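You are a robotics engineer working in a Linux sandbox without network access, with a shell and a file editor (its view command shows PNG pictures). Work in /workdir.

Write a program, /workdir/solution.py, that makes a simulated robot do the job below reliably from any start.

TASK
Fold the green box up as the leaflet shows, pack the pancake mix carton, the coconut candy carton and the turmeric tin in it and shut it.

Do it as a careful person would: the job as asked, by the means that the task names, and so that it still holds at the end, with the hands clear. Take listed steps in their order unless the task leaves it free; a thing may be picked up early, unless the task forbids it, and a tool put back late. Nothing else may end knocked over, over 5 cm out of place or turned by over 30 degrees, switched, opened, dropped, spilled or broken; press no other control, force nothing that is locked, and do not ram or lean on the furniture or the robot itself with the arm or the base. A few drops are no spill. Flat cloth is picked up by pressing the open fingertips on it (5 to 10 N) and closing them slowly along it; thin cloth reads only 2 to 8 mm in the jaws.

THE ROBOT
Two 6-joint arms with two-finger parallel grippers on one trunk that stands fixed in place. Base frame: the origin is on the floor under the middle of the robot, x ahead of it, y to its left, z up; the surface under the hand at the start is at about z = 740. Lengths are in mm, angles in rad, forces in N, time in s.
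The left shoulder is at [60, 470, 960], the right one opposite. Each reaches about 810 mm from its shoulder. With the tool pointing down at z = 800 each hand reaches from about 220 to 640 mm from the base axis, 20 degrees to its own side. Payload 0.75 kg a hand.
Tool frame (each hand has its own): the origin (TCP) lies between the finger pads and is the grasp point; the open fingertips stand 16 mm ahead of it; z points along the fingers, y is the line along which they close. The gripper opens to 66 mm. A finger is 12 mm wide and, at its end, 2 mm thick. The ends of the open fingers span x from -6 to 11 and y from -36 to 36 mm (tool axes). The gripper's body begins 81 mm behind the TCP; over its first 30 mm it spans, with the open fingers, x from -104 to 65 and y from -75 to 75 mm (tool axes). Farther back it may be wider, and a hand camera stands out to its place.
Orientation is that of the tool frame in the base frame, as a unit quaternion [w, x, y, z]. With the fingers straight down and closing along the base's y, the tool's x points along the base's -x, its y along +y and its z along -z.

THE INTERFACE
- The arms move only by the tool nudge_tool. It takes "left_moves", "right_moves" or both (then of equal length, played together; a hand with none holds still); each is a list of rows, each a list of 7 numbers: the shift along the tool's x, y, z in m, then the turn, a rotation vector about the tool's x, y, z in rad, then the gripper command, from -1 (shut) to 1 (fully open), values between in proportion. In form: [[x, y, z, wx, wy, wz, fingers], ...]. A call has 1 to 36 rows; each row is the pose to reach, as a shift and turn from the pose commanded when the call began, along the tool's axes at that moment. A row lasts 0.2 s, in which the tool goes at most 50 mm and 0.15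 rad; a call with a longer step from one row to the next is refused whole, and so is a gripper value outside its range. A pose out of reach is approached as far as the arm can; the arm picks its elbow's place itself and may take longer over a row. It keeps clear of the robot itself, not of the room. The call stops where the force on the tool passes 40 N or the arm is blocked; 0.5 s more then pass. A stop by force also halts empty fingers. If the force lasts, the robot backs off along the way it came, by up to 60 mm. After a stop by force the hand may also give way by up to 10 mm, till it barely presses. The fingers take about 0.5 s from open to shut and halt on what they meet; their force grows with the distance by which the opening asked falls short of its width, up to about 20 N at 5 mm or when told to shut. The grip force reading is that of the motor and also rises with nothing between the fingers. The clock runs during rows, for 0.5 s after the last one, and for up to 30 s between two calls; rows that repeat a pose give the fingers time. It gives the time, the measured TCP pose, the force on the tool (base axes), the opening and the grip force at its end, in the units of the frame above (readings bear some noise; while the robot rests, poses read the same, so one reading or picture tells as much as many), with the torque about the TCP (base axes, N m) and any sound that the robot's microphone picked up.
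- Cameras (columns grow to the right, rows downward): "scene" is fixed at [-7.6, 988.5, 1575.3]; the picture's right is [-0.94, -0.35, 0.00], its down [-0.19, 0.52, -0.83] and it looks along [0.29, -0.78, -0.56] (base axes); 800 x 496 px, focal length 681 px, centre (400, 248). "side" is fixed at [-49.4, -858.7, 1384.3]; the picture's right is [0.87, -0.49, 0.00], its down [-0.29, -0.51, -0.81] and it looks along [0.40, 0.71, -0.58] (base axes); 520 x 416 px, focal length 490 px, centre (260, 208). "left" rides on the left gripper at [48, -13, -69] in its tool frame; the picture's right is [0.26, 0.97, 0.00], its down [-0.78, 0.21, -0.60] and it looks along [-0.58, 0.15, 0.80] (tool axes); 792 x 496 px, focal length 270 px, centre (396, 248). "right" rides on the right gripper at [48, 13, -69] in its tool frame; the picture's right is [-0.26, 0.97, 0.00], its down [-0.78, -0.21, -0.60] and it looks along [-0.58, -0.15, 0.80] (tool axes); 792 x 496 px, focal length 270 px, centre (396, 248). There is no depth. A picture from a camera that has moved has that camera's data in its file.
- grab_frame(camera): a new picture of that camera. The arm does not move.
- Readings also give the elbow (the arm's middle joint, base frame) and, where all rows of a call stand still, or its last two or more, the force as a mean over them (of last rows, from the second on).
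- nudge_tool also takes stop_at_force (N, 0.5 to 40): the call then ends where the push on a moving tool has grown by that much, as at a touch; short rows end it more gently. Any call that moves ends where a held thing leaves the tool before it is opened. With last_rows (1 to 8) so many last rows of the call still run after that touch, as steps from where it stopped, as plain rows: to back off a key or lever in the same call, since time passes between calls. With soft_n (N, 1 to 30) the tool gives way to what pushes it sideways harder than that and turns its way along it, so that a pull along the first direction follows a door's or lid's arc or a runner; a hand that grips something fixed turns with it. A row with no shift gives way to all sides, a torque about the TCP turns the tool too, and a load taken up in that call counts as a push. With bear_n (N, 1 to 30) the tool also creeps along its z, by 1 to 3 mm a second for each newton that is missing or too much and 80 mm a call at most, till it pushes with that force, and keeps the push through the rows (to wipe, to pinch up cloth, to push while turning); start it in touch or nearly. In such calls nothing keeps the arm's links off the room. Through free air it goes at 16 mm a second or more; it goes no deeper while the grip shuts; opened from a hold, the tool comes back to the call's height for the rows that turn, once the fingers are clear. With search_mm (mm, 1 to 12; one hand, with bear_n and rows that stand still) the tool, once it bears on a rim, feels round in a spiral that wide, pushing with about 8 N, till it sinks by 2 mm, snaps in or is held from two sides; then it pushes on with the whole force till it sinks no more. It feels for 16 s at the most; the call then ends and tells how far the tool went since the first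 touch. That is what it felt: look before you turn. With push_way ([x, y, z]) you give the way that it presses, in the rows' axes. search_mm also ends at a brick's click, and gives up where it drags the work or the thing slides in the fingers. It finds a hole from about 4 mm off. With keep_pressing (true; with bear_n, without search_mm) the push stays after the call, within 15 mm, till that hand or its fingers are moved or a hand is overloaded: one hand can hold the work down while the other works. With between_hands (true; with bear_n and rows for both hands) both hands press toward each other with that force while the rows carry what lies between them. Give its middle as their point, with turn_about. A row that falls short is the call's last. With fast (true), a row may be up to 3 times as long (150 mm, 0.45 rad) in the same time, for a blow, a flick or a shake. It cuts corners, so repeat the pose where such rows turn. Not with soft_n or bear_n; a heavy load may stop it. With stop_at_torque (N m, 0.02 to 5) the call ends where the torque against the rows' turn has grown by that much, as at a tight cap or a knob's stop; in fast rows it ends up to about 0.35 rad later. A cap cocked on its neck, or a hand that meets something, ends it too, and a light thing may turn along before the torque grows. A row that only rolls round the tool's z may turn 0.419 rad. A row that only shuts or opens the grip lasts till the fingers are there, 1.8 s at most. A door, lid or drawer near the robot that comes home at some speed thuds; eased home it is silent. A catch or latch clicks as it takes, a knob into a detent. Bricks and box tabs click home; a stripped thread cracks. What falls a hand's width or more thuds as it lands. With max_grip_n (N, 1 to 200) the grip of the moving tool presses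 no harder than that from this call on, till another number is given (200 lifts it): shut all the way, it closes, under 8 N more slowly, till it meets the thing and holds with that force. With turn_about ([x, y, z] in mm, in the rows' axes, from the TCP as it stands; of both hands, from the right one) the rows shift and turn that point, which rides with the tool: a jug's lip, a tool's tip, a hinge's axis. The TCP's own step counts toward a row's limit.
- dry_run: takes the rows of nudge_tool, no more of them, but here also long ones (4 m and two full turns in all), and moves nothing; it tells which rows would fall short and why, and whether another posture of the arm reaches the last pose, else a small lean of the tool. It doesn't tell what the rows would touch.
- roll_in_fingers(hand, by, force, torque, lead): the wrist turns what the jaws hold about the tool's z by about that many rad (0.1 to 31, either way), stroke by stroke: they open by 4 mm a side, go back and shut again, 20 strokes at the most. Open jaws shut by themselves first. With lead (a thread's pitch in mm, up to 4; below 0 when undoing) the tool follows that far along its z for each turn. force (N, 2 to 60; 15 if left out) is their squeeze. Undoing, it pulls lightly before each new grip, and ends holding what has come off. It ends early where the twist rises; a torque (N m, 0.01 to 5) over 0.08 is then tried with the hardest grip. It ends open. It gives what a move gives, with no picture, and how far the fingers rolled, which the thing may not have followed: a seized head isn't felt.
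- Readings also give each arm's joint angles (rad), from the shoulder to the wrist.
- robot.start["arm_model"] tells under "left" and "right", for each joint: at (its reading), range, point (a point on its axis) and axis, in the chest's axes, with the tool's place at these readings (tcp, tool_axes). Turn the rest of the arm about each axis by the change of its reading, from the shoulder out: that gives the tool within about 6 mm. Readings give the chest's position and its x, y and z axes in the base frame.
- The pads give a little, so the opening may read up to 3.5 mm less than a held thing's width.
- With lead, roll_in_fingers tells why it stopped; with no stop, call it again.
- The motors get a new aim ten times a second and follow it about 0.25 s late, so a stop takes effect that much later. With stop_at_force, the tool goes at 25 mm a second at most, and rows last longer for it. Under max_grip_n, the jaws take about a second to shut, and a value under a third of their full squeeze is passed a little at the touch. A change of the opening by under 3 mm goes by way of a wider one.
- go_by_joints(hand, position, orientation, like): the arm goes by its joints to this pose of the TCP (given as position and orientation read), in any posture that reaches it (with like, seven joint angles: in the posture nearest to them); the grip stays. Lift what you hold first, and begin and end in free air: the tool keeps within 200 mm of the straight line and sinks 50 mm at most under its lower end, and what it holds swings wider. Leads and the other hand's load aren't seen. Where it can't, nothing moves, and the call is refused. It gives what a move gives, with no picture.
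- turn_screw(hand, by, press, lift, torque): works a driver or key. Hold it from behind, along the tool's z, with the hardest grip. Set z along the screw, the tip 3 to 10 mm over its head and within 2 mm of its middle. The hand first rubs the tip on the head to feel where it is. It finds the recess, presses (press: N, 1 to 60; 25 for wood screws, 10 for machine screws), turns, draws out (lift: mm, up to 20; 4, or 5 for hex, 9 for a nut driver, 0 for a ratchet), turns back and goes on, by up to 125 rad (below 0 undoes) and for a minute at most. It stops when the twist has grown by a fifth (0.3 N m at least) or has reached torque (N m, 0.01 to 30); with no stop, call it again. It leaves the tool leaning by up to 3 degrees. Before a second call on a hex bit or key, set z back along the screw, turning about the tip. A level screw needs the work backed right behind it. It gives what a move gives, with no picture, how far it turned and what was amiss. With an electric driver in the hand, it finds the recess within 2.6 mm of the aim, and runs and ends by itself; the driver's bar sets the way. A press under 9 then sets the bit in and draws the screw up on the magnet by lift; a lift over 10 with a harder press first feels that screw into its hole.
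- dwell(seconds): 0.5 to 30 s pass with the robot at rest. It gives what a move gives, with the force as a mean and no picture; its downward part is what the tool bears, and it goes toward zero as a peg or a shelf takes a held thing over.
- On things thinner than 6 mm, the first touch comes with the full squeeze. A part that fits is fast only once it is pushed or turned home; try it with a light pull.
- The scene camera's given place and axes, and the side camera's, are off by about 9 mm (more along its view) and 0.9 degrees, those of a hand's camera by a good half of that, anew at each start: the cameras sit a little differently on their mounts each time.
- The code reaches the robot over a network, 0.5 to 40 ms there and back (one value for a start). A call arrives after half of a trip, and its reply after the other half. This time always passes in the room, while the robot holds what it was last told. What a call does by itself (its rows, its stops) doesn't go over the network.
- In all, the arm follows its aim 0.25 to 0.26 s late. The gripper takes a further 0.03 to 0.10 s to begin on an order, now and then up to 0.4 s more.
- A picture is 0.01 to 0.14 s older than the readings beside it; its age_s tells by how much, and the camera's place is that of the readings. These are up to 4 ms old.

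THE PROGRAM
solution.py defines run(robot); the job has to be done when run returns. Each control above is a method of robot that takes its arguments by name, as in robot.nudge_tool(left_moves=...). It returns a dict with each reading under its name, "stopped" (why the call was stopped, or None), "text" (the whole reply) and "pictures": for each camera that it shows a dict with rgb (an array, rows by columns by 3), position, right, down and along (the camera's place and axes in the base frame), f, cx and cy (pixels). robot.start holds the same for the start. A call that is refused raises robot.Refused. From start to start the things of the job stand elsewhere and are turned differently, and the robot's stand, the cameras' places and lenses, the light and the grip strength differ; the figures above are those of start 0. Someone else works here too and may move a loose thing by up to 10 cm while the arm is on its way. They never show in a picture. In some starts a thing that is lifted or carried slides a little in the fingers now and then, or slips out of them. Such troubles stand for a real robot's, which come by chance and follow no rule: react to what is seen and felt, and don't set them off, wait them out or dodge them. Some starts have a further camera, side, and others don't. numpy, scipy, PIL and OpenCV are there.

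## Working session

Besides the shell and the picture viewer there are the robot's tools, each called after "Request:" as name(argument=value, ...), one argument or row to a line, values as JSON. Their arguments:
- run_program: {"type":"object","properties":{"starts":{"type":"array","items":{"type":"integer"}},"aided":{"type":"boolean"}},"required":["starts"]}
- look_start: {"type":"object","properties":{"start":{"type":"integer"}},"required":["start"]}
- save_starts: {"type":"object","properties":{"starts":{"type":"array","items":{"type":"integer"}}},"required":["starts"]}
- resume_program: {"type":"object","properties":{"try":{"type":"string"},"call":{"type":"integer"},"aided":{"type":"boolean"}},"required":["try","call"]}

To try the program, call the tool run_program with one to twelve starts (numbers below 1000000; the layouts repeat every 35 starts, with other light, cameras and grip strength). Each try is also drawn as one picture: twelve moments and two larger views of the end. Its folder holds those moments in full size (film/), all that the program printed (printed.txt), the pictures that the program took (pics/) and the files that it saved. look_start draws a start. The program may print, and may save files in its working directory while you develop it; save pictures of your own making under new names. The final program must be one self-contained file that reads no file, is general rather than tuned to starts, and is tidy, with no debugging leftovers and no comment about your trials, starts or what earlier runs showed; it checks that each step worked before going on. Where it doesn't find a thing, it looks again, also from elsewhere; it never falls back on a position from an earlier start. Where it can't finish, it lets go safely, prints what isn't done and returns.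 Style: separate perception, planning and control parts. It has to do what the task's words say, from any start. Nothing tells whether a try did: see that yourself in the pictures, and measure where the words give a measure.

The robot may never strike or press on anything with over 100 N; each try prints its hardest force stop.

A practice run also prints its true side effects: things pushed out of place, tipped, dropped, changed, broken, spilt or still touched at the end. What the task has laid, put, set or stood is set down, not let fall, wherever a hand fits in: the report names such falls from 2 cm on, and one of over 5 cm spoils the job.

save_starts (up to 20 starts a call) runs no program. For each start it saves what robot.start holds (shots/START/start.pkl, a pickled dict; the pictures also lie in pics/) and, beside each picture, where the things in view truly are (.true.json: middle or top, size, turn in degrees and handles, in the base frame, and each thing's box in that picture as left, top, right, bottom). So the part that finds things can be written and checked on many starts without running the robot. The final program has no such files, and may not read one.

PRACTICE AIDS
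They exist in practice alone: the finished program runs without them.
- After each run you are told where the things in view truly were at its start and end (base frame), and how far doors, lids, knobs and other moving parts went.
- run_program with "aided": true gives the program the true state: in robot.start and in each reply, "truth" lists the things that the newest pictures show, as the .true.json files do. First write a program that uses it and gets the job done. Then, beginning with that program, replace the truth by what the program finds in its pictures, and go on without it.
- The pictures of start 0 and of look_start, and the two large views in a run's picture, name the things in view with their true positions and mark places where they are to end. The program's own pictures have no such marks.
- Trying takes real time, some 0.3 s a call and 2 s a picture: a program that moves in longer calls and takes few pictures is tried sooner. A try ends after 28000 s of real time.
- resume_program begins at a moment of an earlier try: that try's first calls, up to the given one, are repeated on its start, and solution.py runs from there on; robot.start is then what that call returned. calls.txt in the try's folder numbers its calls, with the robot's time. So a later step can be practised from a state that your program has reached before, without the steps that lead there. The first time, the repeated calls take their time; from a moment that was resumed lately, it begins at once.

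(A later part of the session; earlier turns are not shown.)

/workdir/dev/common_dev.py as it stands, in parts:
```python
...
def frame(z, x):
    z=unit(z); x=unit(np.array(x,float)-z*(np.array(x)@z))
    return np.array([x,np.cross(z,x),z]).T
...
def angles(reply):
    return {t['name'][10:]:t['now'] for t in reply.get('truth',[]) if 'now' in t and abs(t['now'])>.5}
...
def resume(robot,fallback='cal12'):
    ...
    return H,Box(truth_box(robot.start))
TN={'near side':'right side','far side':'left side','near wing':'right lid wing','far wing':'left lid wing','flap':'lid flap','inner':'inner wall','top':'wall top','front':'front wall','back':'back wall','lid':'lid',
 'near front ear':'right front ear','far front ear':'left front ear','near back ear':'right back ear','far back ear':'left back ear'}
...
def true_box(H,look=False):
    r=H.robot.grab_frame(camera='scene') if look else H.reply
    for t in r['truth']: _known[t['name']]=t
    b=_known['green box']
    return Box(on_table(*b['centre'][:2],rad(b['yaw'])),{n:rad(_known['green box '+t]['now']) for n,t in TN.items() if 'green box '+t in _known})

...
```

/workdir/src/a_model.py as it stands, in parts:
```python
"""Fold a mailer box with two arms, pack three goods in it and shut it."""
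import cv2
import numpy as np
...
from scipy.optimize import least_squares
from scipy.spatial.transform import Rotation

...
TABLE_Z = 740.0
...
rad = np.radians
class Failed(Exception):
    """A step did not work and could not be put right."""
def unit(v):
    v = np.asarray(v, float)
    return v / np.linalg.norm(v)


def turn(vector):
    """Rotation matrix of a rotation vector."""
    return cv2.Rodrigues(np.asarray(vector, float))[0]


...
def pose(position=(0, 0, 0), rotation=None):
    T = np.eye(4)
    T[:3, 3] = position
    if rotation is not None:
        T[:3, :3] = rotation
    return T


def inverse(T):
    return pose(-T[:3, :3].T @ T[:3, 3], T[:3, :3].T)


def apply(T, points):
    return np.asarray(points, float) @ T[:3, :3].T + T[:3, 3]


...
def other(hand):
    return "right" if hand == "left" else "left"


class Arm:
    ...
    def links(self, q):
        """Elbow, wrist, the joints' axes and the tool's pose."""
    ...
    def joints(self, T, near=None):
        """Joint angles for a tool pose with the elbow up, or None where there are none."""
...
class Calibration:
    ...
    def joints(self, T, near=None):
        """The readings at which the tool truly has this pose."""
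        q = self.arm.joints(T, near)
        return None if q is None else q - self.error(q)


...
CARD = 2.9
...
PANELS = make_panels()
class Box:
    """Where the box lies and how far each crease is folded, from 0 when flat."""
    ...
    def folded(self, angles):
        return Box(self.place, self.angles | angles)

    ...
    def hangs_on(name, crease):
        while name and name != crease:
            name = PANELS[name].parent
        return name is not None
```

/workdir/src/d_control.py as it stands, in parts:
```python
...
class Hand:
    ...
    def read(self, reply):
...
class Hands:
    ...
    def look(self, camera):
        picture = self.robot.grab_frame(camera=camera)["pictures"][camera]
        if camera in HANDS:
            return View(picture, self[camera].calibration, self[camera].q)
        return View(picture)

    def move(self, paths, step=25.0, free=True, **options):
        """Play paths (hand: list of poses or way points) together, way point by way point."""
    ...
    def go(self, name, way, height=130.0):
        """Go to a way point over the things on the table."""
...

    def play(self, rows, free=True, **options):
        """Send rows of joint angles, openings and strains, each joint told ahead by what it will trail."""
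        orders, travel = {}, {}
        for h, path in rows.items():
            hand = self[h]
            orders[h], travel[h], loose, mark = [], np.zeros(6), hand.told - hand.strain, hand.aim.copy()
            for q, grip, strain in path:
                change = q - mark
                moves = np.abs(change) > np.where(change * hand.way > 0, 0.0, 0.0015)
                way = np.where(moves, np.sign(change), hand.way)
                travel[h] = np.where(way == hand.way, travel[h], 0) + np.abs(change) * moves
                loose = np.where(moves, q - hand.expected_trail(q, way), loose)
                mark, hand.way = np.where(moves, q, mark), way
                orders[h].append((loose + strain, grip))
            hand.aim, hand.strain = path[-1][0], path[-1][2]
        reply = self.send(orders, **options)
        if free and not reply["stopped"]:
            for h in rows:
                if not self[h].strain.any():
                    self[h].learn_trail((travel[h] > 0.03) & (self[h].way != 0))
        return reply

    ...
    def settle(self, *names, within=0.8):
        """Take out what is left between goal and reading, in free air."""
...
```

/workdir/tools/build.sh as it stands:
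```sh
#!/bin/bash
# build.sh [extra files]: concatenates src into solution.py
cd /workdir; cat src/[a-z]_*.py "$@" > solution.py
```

Request:
resume_program(
  try="runs/007_start12",
  call=32,
  aided=true,
)

```text
start 12: the program ran to its end; ended at 126 s after 45 calls; force stops 2, the hardest at 40 N; side effects: none; picture: runs/018_start12/film.png
truly, at the start (base frame, mm): green box middle [459.0, 78.0, 741.0], turned -175.0 degrees; pancake mix carton middle [408.0, -432.0, 752.0], turned -172.0 degrees; green box inside top [459.0, 76.0, 743.0], turned -175.0 degrees; coconut candy carton middle [631.0, 349.0, 750.0], turned -27.0 degrees; turmeric tin middle [300.0, 374.0, 751.0], turned -114.0 degrees; green box right back ear middle [353.0, -55.0, 741.0], turned to 0.0 degrees (shut 90.0, open 0.0); green box right lid wing middle [374.0, -176.0, 741.0], turned to 0.0 degrees (shut 90.0, open 0.0); green box back wall middle [470.0, -45.0, 741.0], turned to -0.0 degrees (shut 90.0, open 0.0); green box right front ear middle [330.0, 189.0, 741.0], turned to -0.0 degrees (shut 90.0, open 0.0); green box right side middle [341.0, 67.0, 741.0], turned to 0.0 degrees (shut 90.0, open 0.0); green box lid middle [481.0, -162.0, 741.0], turned to 0.0 degrees (shut 90.0, open 0.0); green box inner wall middle [441.0, 260.0, 741.0], turned to -0.0 degrees (shut 90.0, open 0.0); green box wall top middle [444.0, 230.0, 741.0], turned to -0.0 degrees (shut 90.0, open 0.0); green box front wall middle [447.0, 201.0, 741.0], turned to -0.0 degrees (shut 90.0, open 0.0); green box lid flap middle [492.0, -275.0, 741.0], turned to 0.0 degrees (shut 90.0, open 0.0); green box left back ear middle [588.0, -33.0, 741.0], turned to 0.0 degrees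 (shut 90.0, open 0.0)
truly, at the end (base frame, mm): green box middle [459.0, 21.0, 741.0], turned -173.0 degrees; pancake mix carton middle [408.0, -432.0, 752.0], turned -172.0 degrees; green box inside top [460.0, 19.0, 743.0], turned -173.0 degrees; coconut candy carton middle [631.0, 349.0, 750.0], turned -27.0 degrees; turmeric tin middle [300.0, 374.0, 751.0], turned -114.0 degrees; green box inner wall middle [437.0, 202.0, 743.0], turned to 1.2 degrees (shut 90.0, open 0.0); green box front wall middle [444.0, 143.0, 742.0], turned to 0.5 degrees (shut 90.0, open 0.0); green box wall top middle [440.0, 173.0, 742.0], turned to 1.2 degrees (shut 90.0, open 0.0); green box left side middle [577.0, 35.0, 742.0], turned to 0.0 degrees (shut 90.0, open 0.0); green box right side middle [342.0, 6.0, 742.0], turned to 0.1 degrees (shut 90.0, open 0.0); green box left front ear middle [561.0, 157.0, 742.0], turned to 0.0 degrees (shut 90.0, open 0.0); green box right front ear middle [327.0, 128.0, 742.0], turned to 0.0 degrees (shut 90.0, open 0.0); green box back wall middle [475.0, -102.0, 741.0], turned to -0.0 degrees (shut 90.0, open 0.0); green box left back ear middle [592.0, -86.0, 742.0], turned to 0.3 degrees (shut 90.0, open 0.0); green box right back ear middle [357.0, -115.0, 742.0], turned to 0.3 degrees (shut 90.0, open 0.0); green box lid middle [489.0, -219.0, 741.0], turned to 0.0 degrees (shut 90.0, open 0.0)
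truly, parts that move: green box right back ear turns from 90 (shut) to 0 (open) degrees: 0 at the start, 0 to 0.3 on the way, 0.3 at the end; green box right lid wing turns from 90 (shut) to 0 (open) degrees: 0 at the start, 0 to 0 on the way, 0 at the end; green box back wall turns from 90 (shut) to 0 (open) degrees: -0 at the start, -0 to 0.3 on the way, -0 at the end; green box right front ear turns from 90 (shut) to 0 (open) degrees: -0 at the start, -0 to -0 on the way, 0 at the end; green box right side turns from 90 (shut) to 0 (open) degrees: 0 at the start, 0 to 0.1 on the way, 0.1 at the end; green box lid turns from 90 (shut) to 0 (open) degrees: 0 at the start, -0.1 to 0 on the way, 0 at the end; green box inner wall turns from 90 (shut) to 0 (open) degrees: -0 at the start, -0 to 2.1 on the way, 1.2 at the end; green box wall top turns from 90 (shut) to 0 (open) degrees: -0 at the start, -0 to 2.5 on the way, 1.2 at the end
resync
pin [ 3.1  3.  28.8]
variant 55 6 0 0
edge [-2.4 -3.9  1.9] F [  4. -14.  19.] [-0. -0.  0.] [0. 0.]
push [-2.6  1.3  2.1] F [  3. -14.  14.] [-0. -0. -0.] [0. 0.]
more [-2.8  1.8  2.1] F [  7. -22.  18.] [-0. -0. -0.] [0. 0.]
rise [-2.9  1.   6.4] F [ -3. -11.  -3.] [1.  1.2 1.1] [ 0. -1.]
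variant 55 16 0 0
edge [-1.6 -7.2  1.7] F [  5. -20.  28.] [1.1 1.2 0.8] [0. 0.]
push [-1.3  2.9  1.8] F [  3. -13.  20.] [1.1 1.2 1. ] [0. 0.]
more [ 1.7 14.9  1.8] F [  1. -10.  17.] [1.5 1.8 3.6] [0. 0.]
rise [ 3.1 14.3  8.5] F [-3. -1. -3.] [2.1 2.5 5.8] [0. 0.]
variant 40 16 0 0
edge [-0.5 -5.4  1.8] F [  6. -20.  26.] [1.3 1.2 0.7] [0. 0.]
stopped: stopped in row 3 (left hand): the force on the tool passed its limit at 40 N (the readings are from after the stop); the commanded pose is now the measured one []
push [-0.4 -2.1  1.9] F [-0.  3.  2.] [1.3 1.2 0.7] [0. 0.]
more [ 0.1 10.2  1.9] F [  0. -12.  19.] [1.5 1.7 3.6] [ 0. -5.]
rise [-1.7 10.1  8.1] F [-0.  0. -3.] [2.1 2.5 5.6] [ 0. -6.]
variant 25 16 0 0
edge [-0.9 -5.6  1.6] F [  8. -19.  28.] [1.3 1.3 0.9] [0. 0.]
push [-1.2  1.7  1.7] F [  5. -18.  27.] [1.3 1.3 0.8] [ 0. -1.]
more [-0.3  1.8  1.7] F [  3. -12.  17.] [1.2 1.1 0.5] [  1. -13.]
rise [1.4 2.2 9.3] F [-1. -0. -3.] [1.2 1.2 3.3] [  2. -14.]
variant 55 12 15 25
stopped: stopped in row 8 (left hand): the force on the tool passed its limit at 40 N (the readings are from after the stop); the commanded pose is now the measured one []
edge [-2.  -7.   1.5] F [ 2. -1.  5.] [1.2 1.3 0.5] [0. 0.]
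push [2.9 2.9 1.8] F [-1. -3.  5.] [1.2 1.3 0.6] [-1. -5.]
more [6.9 6.  1.8] F [ 2. -4.  6.] [1.2 1.3 0.8] [ -1. -14.]
rise [ 3.8  2.7 10.3] F [-2.  0. -4.] [1.2 1.4 3.6] [  0. -15.]
variant 40 12 20 30
edge [ 0.  -3.2  1.7] F [  6. -16.  22.] [1.2 1.3 0.3] [0. 0.]
push [1.1 2.5 1.8] F [ 2. -6.  8.] [1.2 1.2 0.4] [-1. -9.]
more [1.1 2.3 1.6] F [ 2. -2.  5.] [1.2 1.2 0.5] [ -2. -20.]
rise [-4.6  1.1 11.3] F [-0. -0. -2.] [1.2 1.2 0.5] [ -2. -20.]
```

```bash
cd /workdir
cat > src/c_planning.py <<'E'

# =====================================================================================
# PLANNING
# =====================================================================================

OPEN = 66.0
PLATFORM_X, PLATFORM_Z = 180.0, 820.0


class Way:
    """A way point: the tool's true pose, the opening, and the force that a point of the tool exerts."""

    def __init__(self, T, grip=None, push=(0, 0, 0), at=(5, 0, 16)):
        self.T, self.grip, self.push, self.at = T, grip, np.array(push, float), np.array(at, float)

    def shifted(self, shift, push=(0, 0, 0)):
        return Way(pose(shift) @ self.T, self.grip, push, self.at)


class Stance:
    """A hand that works in the plane across a crease, with its fingers closing in that plane.

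    Places are given outward from the crease and upward. A tilt turns the hand in the sense of the
    fold; the lean along the crease and the side that the camera is on stay fixed.
    """

    INNER, MIDDLE, OUTER = -1, 0, 1

    def __init__(self, box, name, along, lean, flip):
        panel = PANELS[name]
        axes = np.array([panel.outward, -panel.axis, Z]).T
        self.frame = box.frames()[panel.parent] @ pose(panel.pivot - along * panel.axis, axes)
        self.along, self.lean, self.flip = along, lean, flip
        self.rotation = turn(X * rad(lean)) @ np.array([flip * Y, flip * X, -Z]).T
        self.corner = 5.75 - 4.75 * np.sign(np.round(self.rotation[2, 0], 2))

    def tip(self, finger, width):
        return np.array([self.corner, self.flip * finger * width / 2, 16.0])

    def way(self, finger, out, up, tilt, width=OPEN, push=(0, 0)):
        R, tip = turn(-Y * rad(tilt)) @ self.rotation, self.tip(finger, width)
        return Way(self.frame @ pose((out, 0, up) - R @ tip, R), width, self.frame[:3, [0, 2]] @ push, tip)

    def place(self, T, finger, width=OPEN):
        """Where a fingertip is, outward and upward, for a tool pose."""
        return apply(inverse(self.frame) @ T, self.tip(finger, width))[[0, 2]]

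    def across(self, force):
        return force @ self.frame[:3, [0, 2]]


def polar(radius, degrees, under=0.0):
    """A point of a panel folded by so many degrees, this far under its middle plane."""
    a = rad(degrees)
    return np.array([radius * np.cos(a) + under * np.sin(a), radius * np.sin(a) - under * np.cos(a)])


FINGER_BALLS = np.array([(5.5, 2, 11, 5), (5, 5, 0, 9), (4, 9, -15, 14), (-6, 13, -32, 15), (12, 13, -32, 15),
                         (-12, 14, -54, 17), (17, 14, -54, 17)], float)
BODY_BALLS = np.array([(0, y, -89, 24) for y in (-55, -27, 0, 27, 55)] + [
    (48, -13, -80, 20), (48, 13, -80, 20), (-80, 0, -105, 31), (-45, 0, -118, 27),
    (0, 0, -125, 42), (0, 0, -165, 40), (0, 0, -200, 44)], float)
TIP_BALLS = 6


def hand_balls(T, width):
    """Balls (x, y, z, radius) that cover a hand, from the fingertips back."""
    fingers = np.stack([(FINGER_BALLS + (0, width / 2, 0, 0)) * (1, s, 1, 1) for s in (1, -1)], axis=1)
    balls = np.vstack([fingers.reshape(-1, 4), BODY_BALLS])
    return np.c_[apply(T, balls[:, :3]), balls[:, 3]]


def arm_balls(arm, q, width):
    elbow, wrist, _, T = arm.links(q)
    forearm = wrist + np.linspace(0.15, 1, 6)[:, None] * (elbow - wrist)
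    return np.vstack([hand_balls(T, width), np.c_[forearm, np.full(6, 42.0)]])


def card_balls(box, names):
    """Small balls that cover some panels."""
    frames, points = box.frames(), [np.zeros((0, 3))]
    for name in names:
        rim = PANELS[name].edge_points[::2]
        points += [apply(frames[name], rim + share * (rim.mean(axis=0) - rim) + Z * CARD / 2) for share in (0, 0.5)]
    points = np.vstack(points)
    return np.c_[points, np.full(len(points), 2.0)]


def gap(a, b):
    """The least distance between two sets of balls."""
    if not len(a) or not len(b):
        return np.inf
    return (cdist(a[:, :3], b[:, :3]) - a[:, 3:] - b[:, 3]).min()


def room_gap(balls):
    """The least distance of a hand, beyond its fingers, from the table and the robot's platform."""
    body = balls[2 * len(FINGER_BALLS):]
    outside = np.hypot(np.maximum(balls[:, 0] - PLATFORM_X, 0), np.maximum(balls[:, 2] - PLATFORM_Z, 0))
    return min((body[:, 2] - body[:, 3]).min() - TABLE_Z, (outside - balls[:, 3]).min() - 15)


def sweep(arm, ways):
    """How awkward some way points are for an arm, and the balls that it sweeps; None if out of reach."""
    cost, q, balls = 0.0, None, []
    for way in ways:
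        q = arm.joints(way.T, q)
        if q is None:
            return None
        span = np.linalg.norm(arm.links(q)[1] - arm.shoulder)
        margin = np.minimum(q - arm.limits[:, 0], arm.limits[:, 1] - q).min()
        cost = max(cost, (max(span - 555, 0) / 18) ** 2 + max(0.4 - q[4], 0) * 12 + max(0.3 - margin, 0) * 12)
        balls.append(arm_balls(arm, q, OPEN if way.grip is None else way.grip))
    return cost, np.array(balls)


def tightness(distance, wanted):
    return (max(wanted - distance, 0) / 6) ** 2


def choose(arm, options, avoid=(), what="its work"):
    """Of options (cost, way points, anything), the one that suits the arm best and keeps clear.

    avoid lists balls, the distance wanted from them and whether the fingertips may touch them.
    """
    best = (np.inf, None, None)
    for cost, ways, option in sorted(options, key=lambda o: o[0]):
        if cost >= best[0]:
            break
        swept = sweep(arm, ways)
        if swept:
            cost, balls = cost + swept[0], swept[1]
            cost += tightness(min(room_gap(b) for b in balls), 12)
            for obstacle, wanted, touching in avoid:
                cost += tightness(gap(balls[:, TIP_BALLS * touching:].reshape(-1, 4), obstacle), wanted)
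            best = min(best, (cost, option, balls.reshape(-1, 4)), key=lambda o: o[0])
    if best[0] > 40:
        raise Failed(f"no arm posture was found for {what}")
    print("  choose", what, round(best[0], 1))  # DEBUG
    return best[1:]


def leaning(arm, point, tilt, heading=0.0, spin=0.0):
    """A tool orientation that leans toward the arm's shoulder, or by heading degrees beside it."""
    toward = turn(Z * rad(heading)) @ unit((arm.shoulder - point) * (1, 1, 0))
    upright = np.array([toward, np.cross(-Z, toward), -Z]).T
    return turn(np.cross(Z, toward) * rad(tilt)) @ upright @ turn(Z * rad(spin))


def fingertips(point, R, width=0.0):
    """The way point that sets the lowest corner of the fingertips on a point."""
    corners = np.array([(x, y, 16.0) for x in (1.0, 5.75, 10.5) for y in (-width / 2 - 1, 0, width / 2 + 1)])
    heights = corners @ R[2]
    tip = corners[heights < heights.min() + 0.3].mean(axis=0)
    return Way(pose(point - R @ tip, R), width, at=tip)


def plan_pin(arm, spots, avoid):
    """A way point at which the shut fingertips press on one of the spots (cost, point)."""
    options = []
    for (cost, point), tilt, heading, spin in product(spots, (10, 20, 30, 40, 48), (-50, -25, 0, 25, 50), (0, 90, -90)):
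        way = fingertips(point, leaning(arm, point, tilt, heading, spin))
        options.append((cost + (tilt / 30) ** 2 + abs(heading) / 60 + abs(spin) / 200, [way], way))
    return choose(arm, options, avoid, "holding the card down")[0]
E
sed -i 's/^import cv2$/from itertools import product\n\nimport cv2/; s/^from scipy.spatial.transform import Rotation/from scipy.spatial.distance import cdist\nfrom scipy.spatial.transform import Rotation/' src/a_model.py
cat > dev/e8.py <<'E'
LEN={'near side':53.4,'far side':53.4,'near wing':42,'far wing':42,'flap':44.5,'inner':51}
O=1
def press(H,h,way,f):
    H.go(h,way.shifted(12*Z)); g=f*.6
    H.move({h:[way,way.shifted(0*Z,-Z*g/2),way.shifted(0*Z,-Z*g)]},step=6,free=False)
    for k in range(3):
        if abs(H[h].force[2]-f)<3: break
        g+=np.clip((f-H[h].force[2])*.8,-6,8); H.move({h:[way.shifted(0*Z,-Z*g)]},free=False)
    print('pin',H[h].force,g)
def release(H,h):
    g=H[h]; H.move({h:[Way(g.goal),Way(pose(10*Z)@g.goal),Way(pose(70*Z)@g.goal)]},step=15,free=False)
def fold_path(S,L,a0,tilt,final=163):
    h=max(polar(L,a0)[1],0); ways=[]
    slope=np.array([np.sin(rad(-tilt)),np.cos(rad(tilt))])
    for a in np.arange(a0,46,8):
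        ways.append(S.way(O,*(polar(L,a,1.45)-h*slope),tilt,push=(-7,0)))
    p=polar(L,50,1.45)-(h+3)*slope
    ways.append(S.way(O,*p,tilt,push=(-5,0)))
    for a in (90,105,120,135,150,final):
        ways.append(S.way(O,*polar(30,a,1.45),max(tilt,-10),50,push=polar(5,a+90)))
    return ways
def fold(H,h,name,along,P=9):
    hand=H[h]; L=LEN[name]; box=true_box(H); parent=PANELS[name].parent
    kids=[n for n in PANELS if Box.hangs_on(n,name)]
    standing=card_balls(box,[n for n in PANELS if n not in kids and box.frames()[n][2,2]<.9])
    options=[]
    for lean,flip,tilt in product(range(-40,41,10),(1,-1),(-6,-15,-25)):
        S=Stance(box,name,along,lean,flip)
        ways=[S.way(O,L+8,-1.45,tilt),S.way(O,L+8,60,tilt)]+fold_path(S,L,10,tilt)[3::2]
        options.append((abs(abs(lean)-15)/20+(25+tilt)/15,ways,(S,tilt)))
    (S,tilt),swept=choose(hand.arm,options,[(standing,8,0)],name)
    moving=np.vstack([card_balls(box.folded({name:rad(a)}),kids) for a in (45,90,130,165)])
    hinge=S.frame
    spots=[((abs(v)/40)**2+abs(u+110)/60,apply(hinge,(u,v,1.45))) for u in (-85,-110,-135,-160) for v in (-90,-60,-30,0,30,60,90) if abs(v+along)<82]
    pw=plan_pin(H[other(h)].arm,spots,[(swept,25,0),(moving,12,0),(standing,10,0)])
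    print('==',name,S.lean,S.flip,tilt,'pin at',np.round(apply(inverse(hinge)@pw.T,pw.at)),np.round(pw.T[:3,2],2))
    def rep(t):
        b=true_box(H)
        print(t,np.round(S.place(hand.pose,O,hand.width),1),'F',np.round(S.across(hand.force)),'ang',round(np.degrees(b.angles[name]),1),np.round(apply(inverse(S.frame)@Stance(b,name,along,0,1).frame,[0,0,0])[:2]),'pin',np.round(H[other(h)].force))
    H.go(h,S.way(O,L+8,50,tilt)); H.look(h)
    press(H,other(h),pw,24)
    for k in range(4):
        box=true_box(H); S=Stance(box,name,along,S.lean,S.flip); a0=np.degrees(box.angles[name])
        H.move({h:[S.way(O,L+7,8,tilt)]}); H.settle(h)
        if a0>5: break
        H.move({h:[S.way(O,L+5,-1.5,tilt),S.way(O,L+4,-2.5,tilt,push=(0,-2))]},step=4,free=False); rep('down')
        z=S.place(hand.pose,O)[1]
        H.move({h:[S.way(O,L,z,tilt,push=(-4,-3)),S.way(O,L-1.5,z,tilt,push=(-P-3,-3))]},step=2,free=False); rep('edge')
        u=S.place(hand.pose,O)[0]; r=np.hypot(u,z); b0=np.degrees(np.arctan2(z,u))
        for aa in ((1,3,6,9),(13,17,21,25,30)):
            H.move({h:[S.way(O,*polar(r,a+b0),tilt,push=polar(-P,a)+polar(1.5,a+90)) for a in aa]},step=3,free=False); rep(aa[-1])
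        H.move({h:[S.way(O,*polar(r,28+b0),tilt),S.way(O,L+8,22,tilt)]},step=8,free=False); rep('off')
    else: return
    H.move({h:[S.way(O,L+5,0,tilt)]})
    ways=fold_path(S,L,a0,tilt)
    H.move({h:ways[:-6]},step=5,free=False); rep('50')
    H.move({h:ways[-6:-3]},step=6,free=False); rep('120')
    H.move({h:ways[-3:]},step=6,free=False); rep('end')
    H.move({h:[S.way(O,*polar(32,a,5),max(tilt,-10),50) for a in (140,115)]+[S.way(O,12,40,max(tilt,-10),50),S.way(O,15,80,max(tilt,-10),50)]},step=12,free=False); rep('done')
    release(H,other(h))
def run(robot):
    H,box=resume(robot)
    true_box(H,True)
    fold(H,'left','near side',-20)
    fold(H,'left','far side',40)
E
tools/build.sh dev/common_dev.py dev/e8.py; sed -i 's/L\[-4:\]/L[-int(os.environ.get("N",4)):]/' tools/mock.py; time N=40 python3 tools/mock.py | grep -v '^[0-9edo]'
```

```text
MOCK unreachable right
MOCK unreachable right
  choose far side 4.5
  choose holding the card down 3.0
== far side -40 -1 -6 pin at [-160.  -30.    1.] [ 0.26  0.43 -0.87]
pin [-0.4  0.2 -0.9] 38.4

mock time 128 calls 96
real	0m1.648s
user	0m1.520s
sys	0m0.126s
```

Request:
resume_program(
  try="runs/007_start12",
  call=32,
  aided=true,
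)

```text
start 12: the program ran to its end; ended at 179 s after 85 calls; force stops 0; side effects: none; picture: runs/019_start12/film.png
truly, at the start (base frame, mm): green box middle [459.0, 78.0, 741.0], turned -175.0 degrees; pancake mix carton middle [408.0, -432.0, 752.0], turned -172.0 degrees; green box inside top [459.0, 76.0, 743.0], turned -175.0 degrees; coconut candy carton middle [631.0, 349.0, 750.0], turned -27.0 degrees; turmeric tin middle [300.0, 374.0, 751.0], turned -114.0 degrees; green box right back ear middle [353.0, -55.0, 741.0], turned to 0.0 degrees (shut 90.0, open 0.0); green box right lid wing middle [374.0, -176.0, 741.0], turned to 0.0 degrees (shut 90.0, open 0.0); green box back wall middle [470.0, -45.0, 741.0], turned to -0.0 degrees (shut 90.0, open 0.0); green box right front ear middle [330.0, 189.0, 741.0], turned to -0.0 degrees (shut 90.0, open 0.0); green box right side middle [341.0, 67.0, 741.0], turned to 0.0 degrees (shut 90.0, open 0.0); green box lid middle [481.0, -162.0, 741.0], turned to 0.0 degrees (shut 90.0, open 0.0); green box inner wall middle [441.0, 260.0, 741.0], turned to -0.0 degrees (shut 90.0, open 0.0); green box wall top middle [444.0, 230.0, 741.0], turned to -0.0 degrees (shut 90.0, open 0.0); green box front wall middle [447.0, 201.0, 741.0], turned to -0.0 degrees (shut 90.0, open 0.0); green box lid flap middle [492.0, -275.0, 741.0], turned to 0.0 degrees (shut 90.0, open 0.0); green box left back ear middle [588.0, -33.0, 741.0], turned to 0.0 degrees (shut 90.0, open 0.0)
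truly, at the end (base frame, mm): green box middle [453.0, 81.0, 741.0], turned -172.0 degrees; pancake mix carton middle [408.0, -432.0, 752.0], turned -172.0 degrees; green box inside top [453.0, 80.0, 743.0], turned -172.0 degrees; coconut candy carton middle [631.0, 349.0, 750.0], turned -27.0 degrees; turmeric tin middle [300.0, 374.0, 751.0], turned -114.0 degrees; green box left side middle [552.0, 95.0, 767.0], turned to 70.3 degrees (shut 90.0, open 0.0); green box right side middle [336.0, 65.0, 742.0], turned to 0.1 degrees (shut 90.0, open 0.0); green box left front ear middle [536.0, 217.0, 766.0], turned to -1.0 degrees (shut 90.0, open 0.0); green box right front ear middle [319.0, 187.0, 742.0], turned to 0.1 degrees (shut 90.0, open 0.0); green box front wall middle [436.0, 204.0, 742.0], turned to 0.0 degrees (shut 90.0, open 0.0); green box wall top middle [432.0, 233.0, 742.0], turned to -0.0 degrees (shut 90.0, open 0.0); green box right back ear middle [352.0, -56.0, 742.0], turned to 0.1 degrees (shut 90.0, open 0.0); green box back wall middle [469.0, -41.0, 741.0], turned to -0.0 degrees (shut 90.0, open 0.0); green box inner wall middle [428.0, 262.0, 742.0], turned to -0.0 degrees (shut 90.0, open 0.0); green box left back ear middle [569.0, -26.0, 766.0], turned to -1.0 degrees (shut 90.0, open 0.0); leaflet middle [771.0, 62.0, 873.0], turned -83.0 degrees
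truly, parts that move: green box right back ear turns from 90 (shut) to 0 (open) degrees: 0 at the start, 0 to 0.1 on the way, 0.1 at the end; green box right lid wing turns from 90 (shut) to 0 (open) degrees: 0 at the start, 0 to 0 on the way, 0 at the end; green box back wall turns from 90 (shut) to 0 (open) degrees: -0 at the start, -0 to 0.1 on the way, -0 at the end; green box right front ear turns from 90 (shut) to 0 (open) degrees: -0 at the start, -0 to 0.1 on the way, 0.1 at the end; green box right side turns from 90 (shut) to 0 (open) degrees: 0 at the start, 0 to 0.1 on the way, 0.1 at the end; green box lid turns from 90 (shut) to 0 (open) degrees: 0 at the start, -0.1 to 0 on the way, -0.1 at the end; green box inner wall turns from 90 (shut) to 0 (open) degrees: -0 at the start, -0 to -0 on the way, -0 at the end; green box wall top turns from 90 (shut) to 0 (open) degrees: -0 at the start, -0 to -0 on the way, -0 at the end
resync
  choose near side 0.2
  choose holding the card down 9.6
== near side -10 -1 -25 pin at [-160.   60.    1.] [ 0.22  0.71 -0.67]
pin [ 4.5  4.2 26.9] 23.84
down [57.9  1.2] F [ 9. 15.] ang 0.0 [0. 0.] pin [ 7.  7. 25.]
edge [41.3  5.6] F [-1. -2.] ang -0.0 [0. 0.] pin [ 3.  2. 28.]
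9 [28.3 13.1] F [-0. -2.] ang -0.0 [0. 0.] pin [ 6.  5. 26.]
30 [23.8 23.2] F [-1. -2.] ang -0.0 [0. 0.] pin [ 6.  6. 26.]
off [59.8 21.8] F [-2. -2.] ang -0.0 [0. 0.] pin [ 6.  6. 26.]
down [57.2  1.1] F [ 7. 14.] ang 0.0 [ 1. -0.] pin [ 4.  4. 26.]
edge [38.7  6.3] F [ 0. -1.] ang -0.0 [ 1. -0.] pin [ 3.  2. 28.]
9 [26.4 12.7] F [-1. -2.] ang -0.0 [ 1. -0.] pin [ 4.  3. 26.]
30 [23.1 21.5] F [-1. -2.] ang -0.0 [ 1. -0.] pin [ 6.  6. 25.]
off [58.9 22.8] F [-2. -2.] ang -0.0 [ 1. -0.] pin [ 5.  5. 25.]
down [55.7  1.2] F [ 5. 12.] ang -0.0 [0. 0.] pin [ 3.  4. 25.]
edge [46.1  4.7] F [-1. -2.] ang -0.0 [0. 0.] pin [ 2.  3. 28.]
9 [32.9 14.5] F [-1. -3.] ang -0.0 [0. 0.] pin [ 3.  4. 27.]
30 [29.8 24.8] F [-0. -1.] ang -0.0 [0. 0.] pin [ 4.  4. 25.]
off [57.7 22.2] F [-1. -1.] ang -0.0 [0. 0.] pin [ 3.  3. 26.]
down [57.5  1.1] F [ 8. 14.] ang 0.0 [0. 0.] pin [ 3.  3. 25.]
edge [40.7  5.1] F [-1. -2.] ang -0.0 [0. 0.] pin [-0. -0. 28.]
9 [27.6 14.8] F [-1. -2.] ang -0.0 [0. 0.] pin [ 2.  2. 27.]
30 [24.3 23.3] F [-1. -2.] ang -0.0 [0. 0.] pin [ 2.  2. 26.]
off [58.  22.9] F [-2. -2.] ang -0.0 [0. 0.] pin [ 2.  2. 27.]
  choose far side 4.5
  choose holding the card down 3.0
== far side -40 -1 -6 pin at [-160.  -30.    1.] [ 0.26  0.43 -0.87]
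pin [ 0.1  0.1 21.8] 20.24
down [59.8  1.1] F [-1. 16.] ang 0.1 [0. 0.] pin [ 1.  3. 22.]
edge [51.9  2.1] F [17. -3.] ang 0.6 [-1.  1.] pin [-5. -5. 29.]
9 [51.2  9. ] F [14. -4.] ang 8.5 [-2.  3.] pin [-3. -3. 28.]
30 [32.5 18.2] F [ 6. -3.] ang 3.7 [-3.  4.] pin [-2.  0. 23.]
off [62.7 21.4] F [-5.  1.] ang 3.7 [-3.  4.] pin [-1. -1. 24.]
down [59.   1.4] F [-5. 15.] ang 3.7 [0. 0.] pin [ 1.  4. 20.]
edge [52.3  3.2] F [15. -2.] ang 5.4 [-1.  0.] pin [-4. -4. 28.]
9 [51.4 10.4] F [11. -4.] ang 13.1 [-1.  0.] pin [-2. -3. 24.]
30 [44.2 23.8] F [14. -3.] ang 28.7 [-2.  4.] pin [-4. -4. 26.]
off [62.6 21.7] F [-5.  1.] ang 8.4 [-2.  4.] pin [-3. -1. 26.]
50 [36.8 32.1] F [10. -3.] ang 45.4 [-2.  3.] pin [-3. -1. 26.]
120 [-8.1 36.1] F [8. 2.] ang 104.9 [-2.  3.] pin [-2. -2. 24.]
end [-17.6  20.5] F [ 6. 14.] ang 136.4 [-2.  3.] pin [-1.  2. 23.]
done [17.9 86.4] F [ 0. -2.] ang 70.3 [-2.  3.] pin [-3. -0. 25.]
```

```bash
cd /workdir; python3 - <<'E'
s=open('dev/e8.py').read()
a=s.index("        H.move({h:[S.way(O,L+5,-1.5,tilt)"); b=s.index("        H.move({h:[S.way(O,*polar(r,28+b0)")
s=s[:a]+'''        H.move({h:[S.way(O,L+4,0,tilt),S.way(O,L+4,-.5,tilt,push=(0,-4))]},step=4,free=False); rep('down')
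        z=S.place(hand.pose,O)[1]
        H.move({h:[S.way(O,L+3,z,tilt,push=(-4,-10)),S.way(O,L-1,z,tilt,push=(-8,-10)),S.way(O,L-2,z,tilt,push=(-7-P,-10))]},step=2,free=False); rep('edge')
        u=S.place(hand.pose,O)[0]; r=np.hypot(u,z); b0=np.degrees(np.arctan2(z,u)); p=P
        for aa in ((0,2,4),(7,10,13),(17,21,25,30)):
            H.move({h:[S.way(O,*polar(r,a+b0),tilt,push=polar(-p,a)+polar(1.5,a+90)) for a in aa]},step=3,free=False); rep(aa[-1])
            p+=np.clip(9-S.across(hand.force)@polar(1,aa[-1]),-4,3)*.8
'''+s[b:]
s=s.replace("P=9","P=7").replace("polar(30,a,1.45),max(tilt,-10),50,push=polar(5,a+90)","polar(38,a,1.45),max(tilt,-10),50,push=polar(4+a/25,a+90)")
s=s.replace("    H.move({h:[S.way(O,*polar(32,a,5)","""    w=ways[-1]; extra=np.zeros(2)
    for k in range(3):
        extra+=(S.place(w.T,O,50)-S.place(hand.pose,O,50)).clip(-5,5)
        if np.linalg.norm(hand.force)>26: break
        H.move({h:[w.shifted(S.frame[:3,[0,2]]@extra,w.push)]},free=False); rep('more')
    if name=='near side': H.move({h:[Way(hand.goal,None,w.push)]*20},free=False); rep('held')
    H.move({h:[S.way(O,*polar(38,a,5)""").replace("S.way(O,12,40,","S.way(O,12,45,")
open('dev/e8.py','w').write(s)
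E
tools/build.sh dev/common_dev.py dev/e8.py; python3 tools/mock.py | tail -2
```

```text
mock time 140 calls 104
```

Request:
resume_program(
  try="runs/007_start12",
  call=32,
  aided=true,
)

```text
start 12: the program ran to its end; ended at 197 s after 100 calls; force stops 0; side effects: kit box is still touched; picture: runs/020_start12/film.png
truly, at the start (base frame, mm): green box middle [459.0, 78.0, 741.0], turned -175.0 degrees; pancake mix carton middle [408.0, -432.0, 752.0], turned -172.0 degrees; green box inside top [459.0, 76.0, 743.0], turned -175.0 degrees; coconut candy carton middle [631.0, 349.0, 750.0], turned -27.0 degrees; turmeric tin middle [300.0, 374.0, 751.0], turned -114.0 degrees; green box right back ear middle [353.0, -55.0, 741.0], turned to 0.0 degrees (shut 90.0, open 0.0); green box right lid wing middle [374.0, -176.0, 741.0], turned to 0.0 degrees (shut 90.0, open 0.0); green box back wall middle [470.0, -45.0, 741.0], turned to -0.0 degrees (shut 90.0, open 0.0); green box right front ear middle [330.0, 189.0, 741.0], turned to -0.0 degrees (shut 90.0, open 0.0); green box right side middle [341.0, 67.0, 741.0], turned to 0.0 degrees (shut 90.0, open 0.0); green box lid middle [481.0, -162.0, 741.0], turned to 0.0 degrees (shut 90.0, open 0.0); green box inner wall middle [441.0, 260.0, 741.0], turned to -0.0 degrees (shut 90.0, open 0.0); green box wall top middle [444.0, 230.0, 741.0], turned to -0.0 degrees (shut 90.0, open 0.0); green box front wall middle [447.0, 201.0, 741.0], turned to -0.0 degrees (shut 90.0, open 0.0); green box lid flap middle [492.0, -275.0, 741.0], turned to 0.0 degrees (shut 90.0, open 0.0); green box left back ear middle [588.0, -33.0, 741.0], turned to 0.0 degrees (shut 90.0,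 open 0.0)
truly, at the end (base frame, mm): green box middle [453.0, 86.0, 741.0], turned -173.0 degrees; pancake mix carton middle [408.0, -432.0, 752.0], turned -172.0 degrees; green box inside top [454.0, 84.0, 743.0], turned -173.0 degrees; coconut candy carton middle [631.0, 349.0, 750.0], turned -27.0 degrees; turmeric tin middle [300.0, 374.0, 751.0], turned -114.0 degrees; green box left side middle [571.0, 101.0, 741.0], turned to 0.0 degrees (shut 90.0, open 0.0); green box right side middle [363.0, 75.0, 768.0], turned to 91.1 degrees (shut 90.0, open 0.0); green box left front ear middle [555.0, 222.0, 742.0], turned to 0.0 degrees (shut 90.0, open 0.0); green box front wall middle [438.0, 208.0, 742.0], turned to 0.3 degrees (shut 90.0, open 0.0); green box back wall middle [468.0, -36.0, 741.0], turned to 0.1 degrees (shut 90.0, open 0.0); green box right front ear middle [330.0, 187.0, 768.0], turned to -41.0 degrees (shut 90.0, open 0.0); green box right back ear middle [358.0, -42.0, 768.0], turned to -41.0 degrees (shut 90.0, open 0.0); green box wall top middle [435.0, 238.0, 742.0], turned to 0.0 degrees (shut 90.0, open 0.0); green box left back ear middle [585.0, -21.0, 742.0], turned to 0.1 degrees (shut 90.0, open 0.0); green box inner wall middle [431.0, 267.0, 742.0], turned to 0.0 degrees (shut 90.0, open 0.0); leaflet middle [771.0, 62.0, 873.0], turned -83.0 degrees
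truly, parts that move: green box right back ear turns from 90 (shut) to 0 (open) degrees: 0 at the start, -77.5 to 0 on the way, -41 at the end; green box right lid wing turns from 90 (shut) to 0 (open) degrees: 0 at the start, 0 to 0 on the way, 0 at the end; green box back wall turns from 90 (shut) to 0 (open) degrees: -0 at the start, -0 to 0.1 on the way, 0.1 at the end; green box right front ear turns from 90 (shut) to 0 (open) degrees: -0 at the start, -77.5 to -0 on the way, -41 at the end; green box right side turns from 90 (shut) to 0 (open) degrees: 0 at the start, 0 to 160.8 on the way, 91.1 at the end; green box lid turns from 90 (shut) to 0 (open) degrees: 0 at the start, -0.1 to 0 on the way, -0.1 at the end; green box inner wall turns from 90 (shut) to 0 (open) degrees: -0 at the start, -0 to -0 on the way, 0 at the end; green box wall top turns from 90 (shut) to 0 (open) degrees: -0 at the start, -0 to -0 on the way, 0 at the end
18.6] F [ 9. -5.] ang 20.4 [-1. -1.] pin [ 4.  3. 27.]
off [59.7 23.1] F [-1. -2.] ang 3.9 [-1. -1.] pin [ 2.  1. 29.]
down [56.9  1.2] F [ 6. 14.] ang 3.9 [0. 0.] pin [ 2.  2. 27.]
edge [49.7  1.4] F [12. 14.] ang 3.9 [0. 0.] pin [ 3.  2. 27.]
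4 [49.   4.3] F [ 7. -3.] ang 7.9 [0. 0.] pin [ 0. -1. 29.]
13 [47.8 10. ] F [ 6. -4.] ang 14.3 [0. 0.] pin [ 1. -0. 29.]
30 [44.2 19.1] F [ 6. -5.] ang 24.6 [-1. -3.] pin [ 2.  1. 27.]
off [60.  22.8] F [-1. -2.] ang 6.9 [-1. -3.] pin [ 2. -0. 28.]
50 [35.  30.6] F [ 7. -3.] ang 43.1 [0. 0.] pin [ 2.  1. 27.]
120 [-20.3  32. ] F [6. 4.] ang 123.0 [0. 0.] pin [ 2.  2. 27.]
end [-31.2  20.6] F [16. 27.] ang 147.6 [0. 0.] pin [ 2.  2. 28.]
held [-34.7  13.6] F [10. 21.] ang 160.8 [-1.  0.] pin [ 2.  1. 28.]
done [15.4 81.8] F [-0. -2.] ang 91.3 [-1.  0.] pin [-1. -2. 30.]
  choose far side 5.1
  choose holding the card down 4.8
== far side -40 -1 -6 pin at [-110.  -30.    1.] [ 0.11  0.63 -0.77]
pin [-1.8 -3.3 24.2] 18.64
down [57.6  1.4] F [-1.  8.] ang 0.3 [0. 0.] pin [ 1.  1. 19.]
edge [50.5  1.7] F [21.  3.] ang 0.2 [-3.  3.] pin [-5. -5. 26.]
4 [50.7  3.8] F [ 9. -3.] ang 2.4 [-3.  3.] pin [-3. -3. 26.]
13 [49.2 13. ] F [16. -5.] ang 12.6 [-4.  3.] pin [-5. -3. 26.]
30 [36.9 23.8] F [ 6. -3.] ang 0.0 [-4.  3.] pin [-1.  0. 22.]
off [61.3 20. ] F [-5.  1.] ang 0.0 [-4.  3.] pin [-2. -1. 23.]
down [58.6  1.5] F [-1. 15.] ang 0.0 [0. 0.] pin [ 1.  3. 21.]
edge [51.2  1.6] F [21.  2.] ang 0.0 [-2.  1.] pin [-6. -6. 28.]
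4 [51.2  5.8] F [12. -4.] ang 4.7 [-2.  1.] pin [-5. -4. 26.]
13 [50.7 11.2] F [11. -5.] ang 10.6 [-2.  1.] pin [-3. -4. 25.]
30 [36.7 24. ] F [ 5. -1.] ang 0.0 [-2.  1.] pin [-2.  0. 24.]
off [59.5 19.8] F [-5.  1.] ang 0.0 [-2.  1.] pin [-3. -2. 24.]
down [56.4  1.5] F [-1. 14.] ang 0.0 [0. 0.] pin [ 1.  2. 20.]
edge [50.1  1.7] F [22.  1.] ang -0.0 [-3.  4.] pin [-7. -5. 27.]
4 [50.5  6.3] F [11. -3.] ang 5.1 [-3.  4.] pin [-5. -3. 26.]
13 [49.2 13.1] F [14. -5.] ang 12.7 [-3.  4.] pin [-5. -2. 26.]
30 [38.6 26.1] F [ 4. -3.] ang 0.0 [-3.  4.] pin [-3. -1. 23.]
off [59.6 20.6] F [-5.  0.] ang 0.0 [-3.  4.] pin [-3. -0. 23.]
down [58.3  1.2] F [ 1. 16.] ang 0.0 [0. 0.] pin [ 0.  3. 21.]
edge [51.2  1.5] F [23.  2.] ang 0.1 [-2.  3.] pin [-7. -4. 28.]
4 [50.8  5.6] F [ 9. -6.] ang 4.4 [-3.  3.] pin [-5. -3. 26.]
13 [50.3 11.7] F [13. -5.] ang 10.7 [-3.  3.] pin [-6. -3. 26.]
30 [34.3 22.6] F [ 4. -2.] ang 0.0 [-3.  3.] pin [-3. -0. 23.]
off [59.5 20.8] F [-4.  1.] ang 0.0 [-3.  3.] pin [-4. -1. 25.]
```

```bash
cd /workdir; head -12 runs/020_start12/printed.txt
```

```text
resync
  choose near side 0.2
  choose holding the card down 10.4
== near side -10 -1 -25 pin at [-160.   60.    1.] [ 0.22  0.71 -0.67]
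pin [ 4.3  4.5 26. ] 25.12
down [55.6  1.4] F [ 5. 13.] ang 0.0 [0. 0.] pin [ 4.  4. 26.]
edge [51.6  1. ] F [12. 12.] ang -0.0 [0. 0.] pin [ 4.  3. 27.]
4 [42.6 10.9] F [ 0. -3.] ang 1.2 [0. 0.] pin [ 0. -0. 30.]
13 [37.8 17.5] F [-1. -1.] ang 1.2 [0. 0.] pin [ 2.  0. 30.]
30 [32.6 26.5] F [-0. -3.] ang 1.2 [0. 0.] pin [ 2.  3. 27.]
off [59.9 23.7] F [-1. -2.] ang 1.2 [0. 0.] pin [ 3.  3. 28.]
down [56.1  1.2] F [ 6. 15.] ang 1.2 [0. 0.] pin [ 2.  1. 27.]
```

View /workdir/runs/020_start12/film.png

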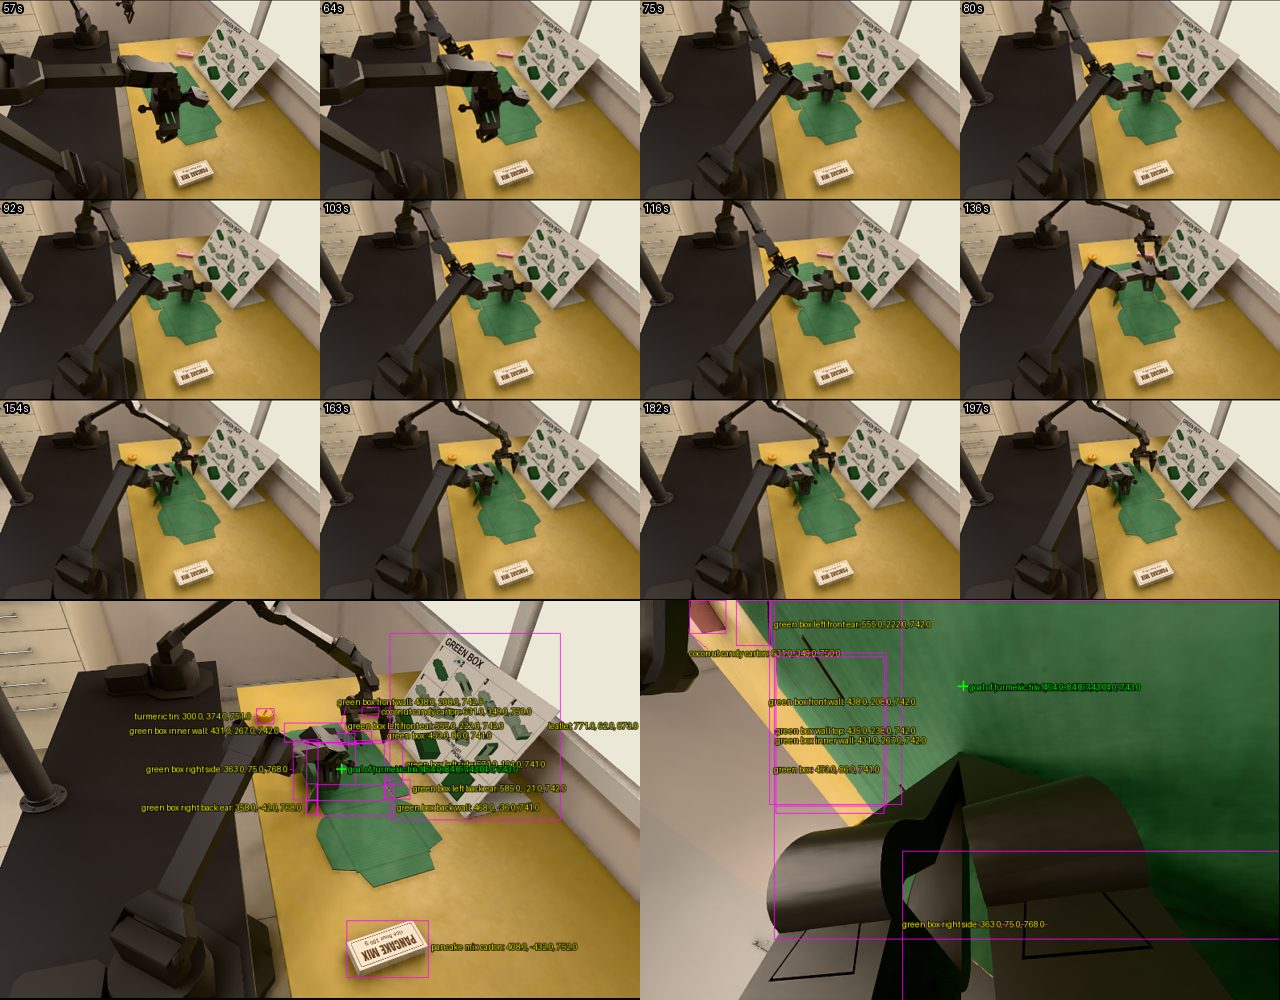

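```bash
cd /workdir
python3 - <<'E'
s=open('src/d_control.py').read()
s=s.replace("def play(self, rows, free=True, **options):","def play(self, rows, free=True, slew=1.0, **options):")
s=s.replace("            for q, grip, strain in path:\n                change","            lead = loose - hand.aim\n            for q, grip, strain in path:\n                change")
s=s.replace("                orders[h].append((loose + strain, grip))","                lead = lead + np.clip(loose - q - lead, -slew, slew)\n                orders[h].append((q + lead + strain, grip))")
open('src/d_control.py','w').write(s)
s=open('dev/e8.py').read()
a=s.index("        H.move({h:[S.way(O,L+4,0,tilt)"); b=s.index("    else: return")
s=s[:a]+'''        H.move({h:[S.way(O,L+3.5,0,tilt),S.way(O,L+3.5,-.5,tilt,push=(0,-4))]},step=4,free=False); rep('down')
        z=S.place(hand.pose,O)[1]
        def W(a,up=0,f=0):
            w=S.way(O,*(polar(L+1,a)+(0,z+up)),tilt,push=(0,-f)); w.grip=16; return w
        hand.grip=16
        H.move({h:[W(0,0,8)]*4+[W(0,0,6),W(0,0,4),W(0,0,2)]+[W(a) for a in np.arange(0,3.1,.3)]},free=False,max_grip_n=P,slew=.003); rep('edge')
        for aa in ((5,8,11,14),(18,22,26,30),(35,40,45)):
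            if hand.width<20: break
            H.move({h:[W(a) for a in aa]},step=3,free=False,slew=.003); rep(aa[-1])
        H.move({h:[Way(hand.goal,66),S.way(O,L+8,22,tilt)]},step=8,free=False,max_grip_n=200); rep('off')
'''+s[b:]
s=s.replace("P=7","P=4").replace("print(t,np.round(S.place(hand.pose,O,hand.width),1),","print(t,np.round(S.place(hand.pose,O,hand.width),1),hand.width,H.reply[h+'_gripper_force'],").replace(",'pin',np.round(H[other(h)].force))",")")
s=s.replace("    else: return\n","    else: return release(H,other(h))\n    if only: return release(H,other(h))\n").replace("P=4)","P=4,only=False)")
s=s[:s.index('def run')]+'''def run(robot):
    H,box=resume(robot)
    true_box(H,True)
    fold(H,'left','far side',40,4,True)
    fold(H,'left','near side',-20,3,True)
'''
open('dev/e8.py','w').write(s)
E
tools/build.sh dev/common_dev.py dev/e8.py; python3 tools/mock.py | tail -2
```

```text
mock time 121 calls 82
```

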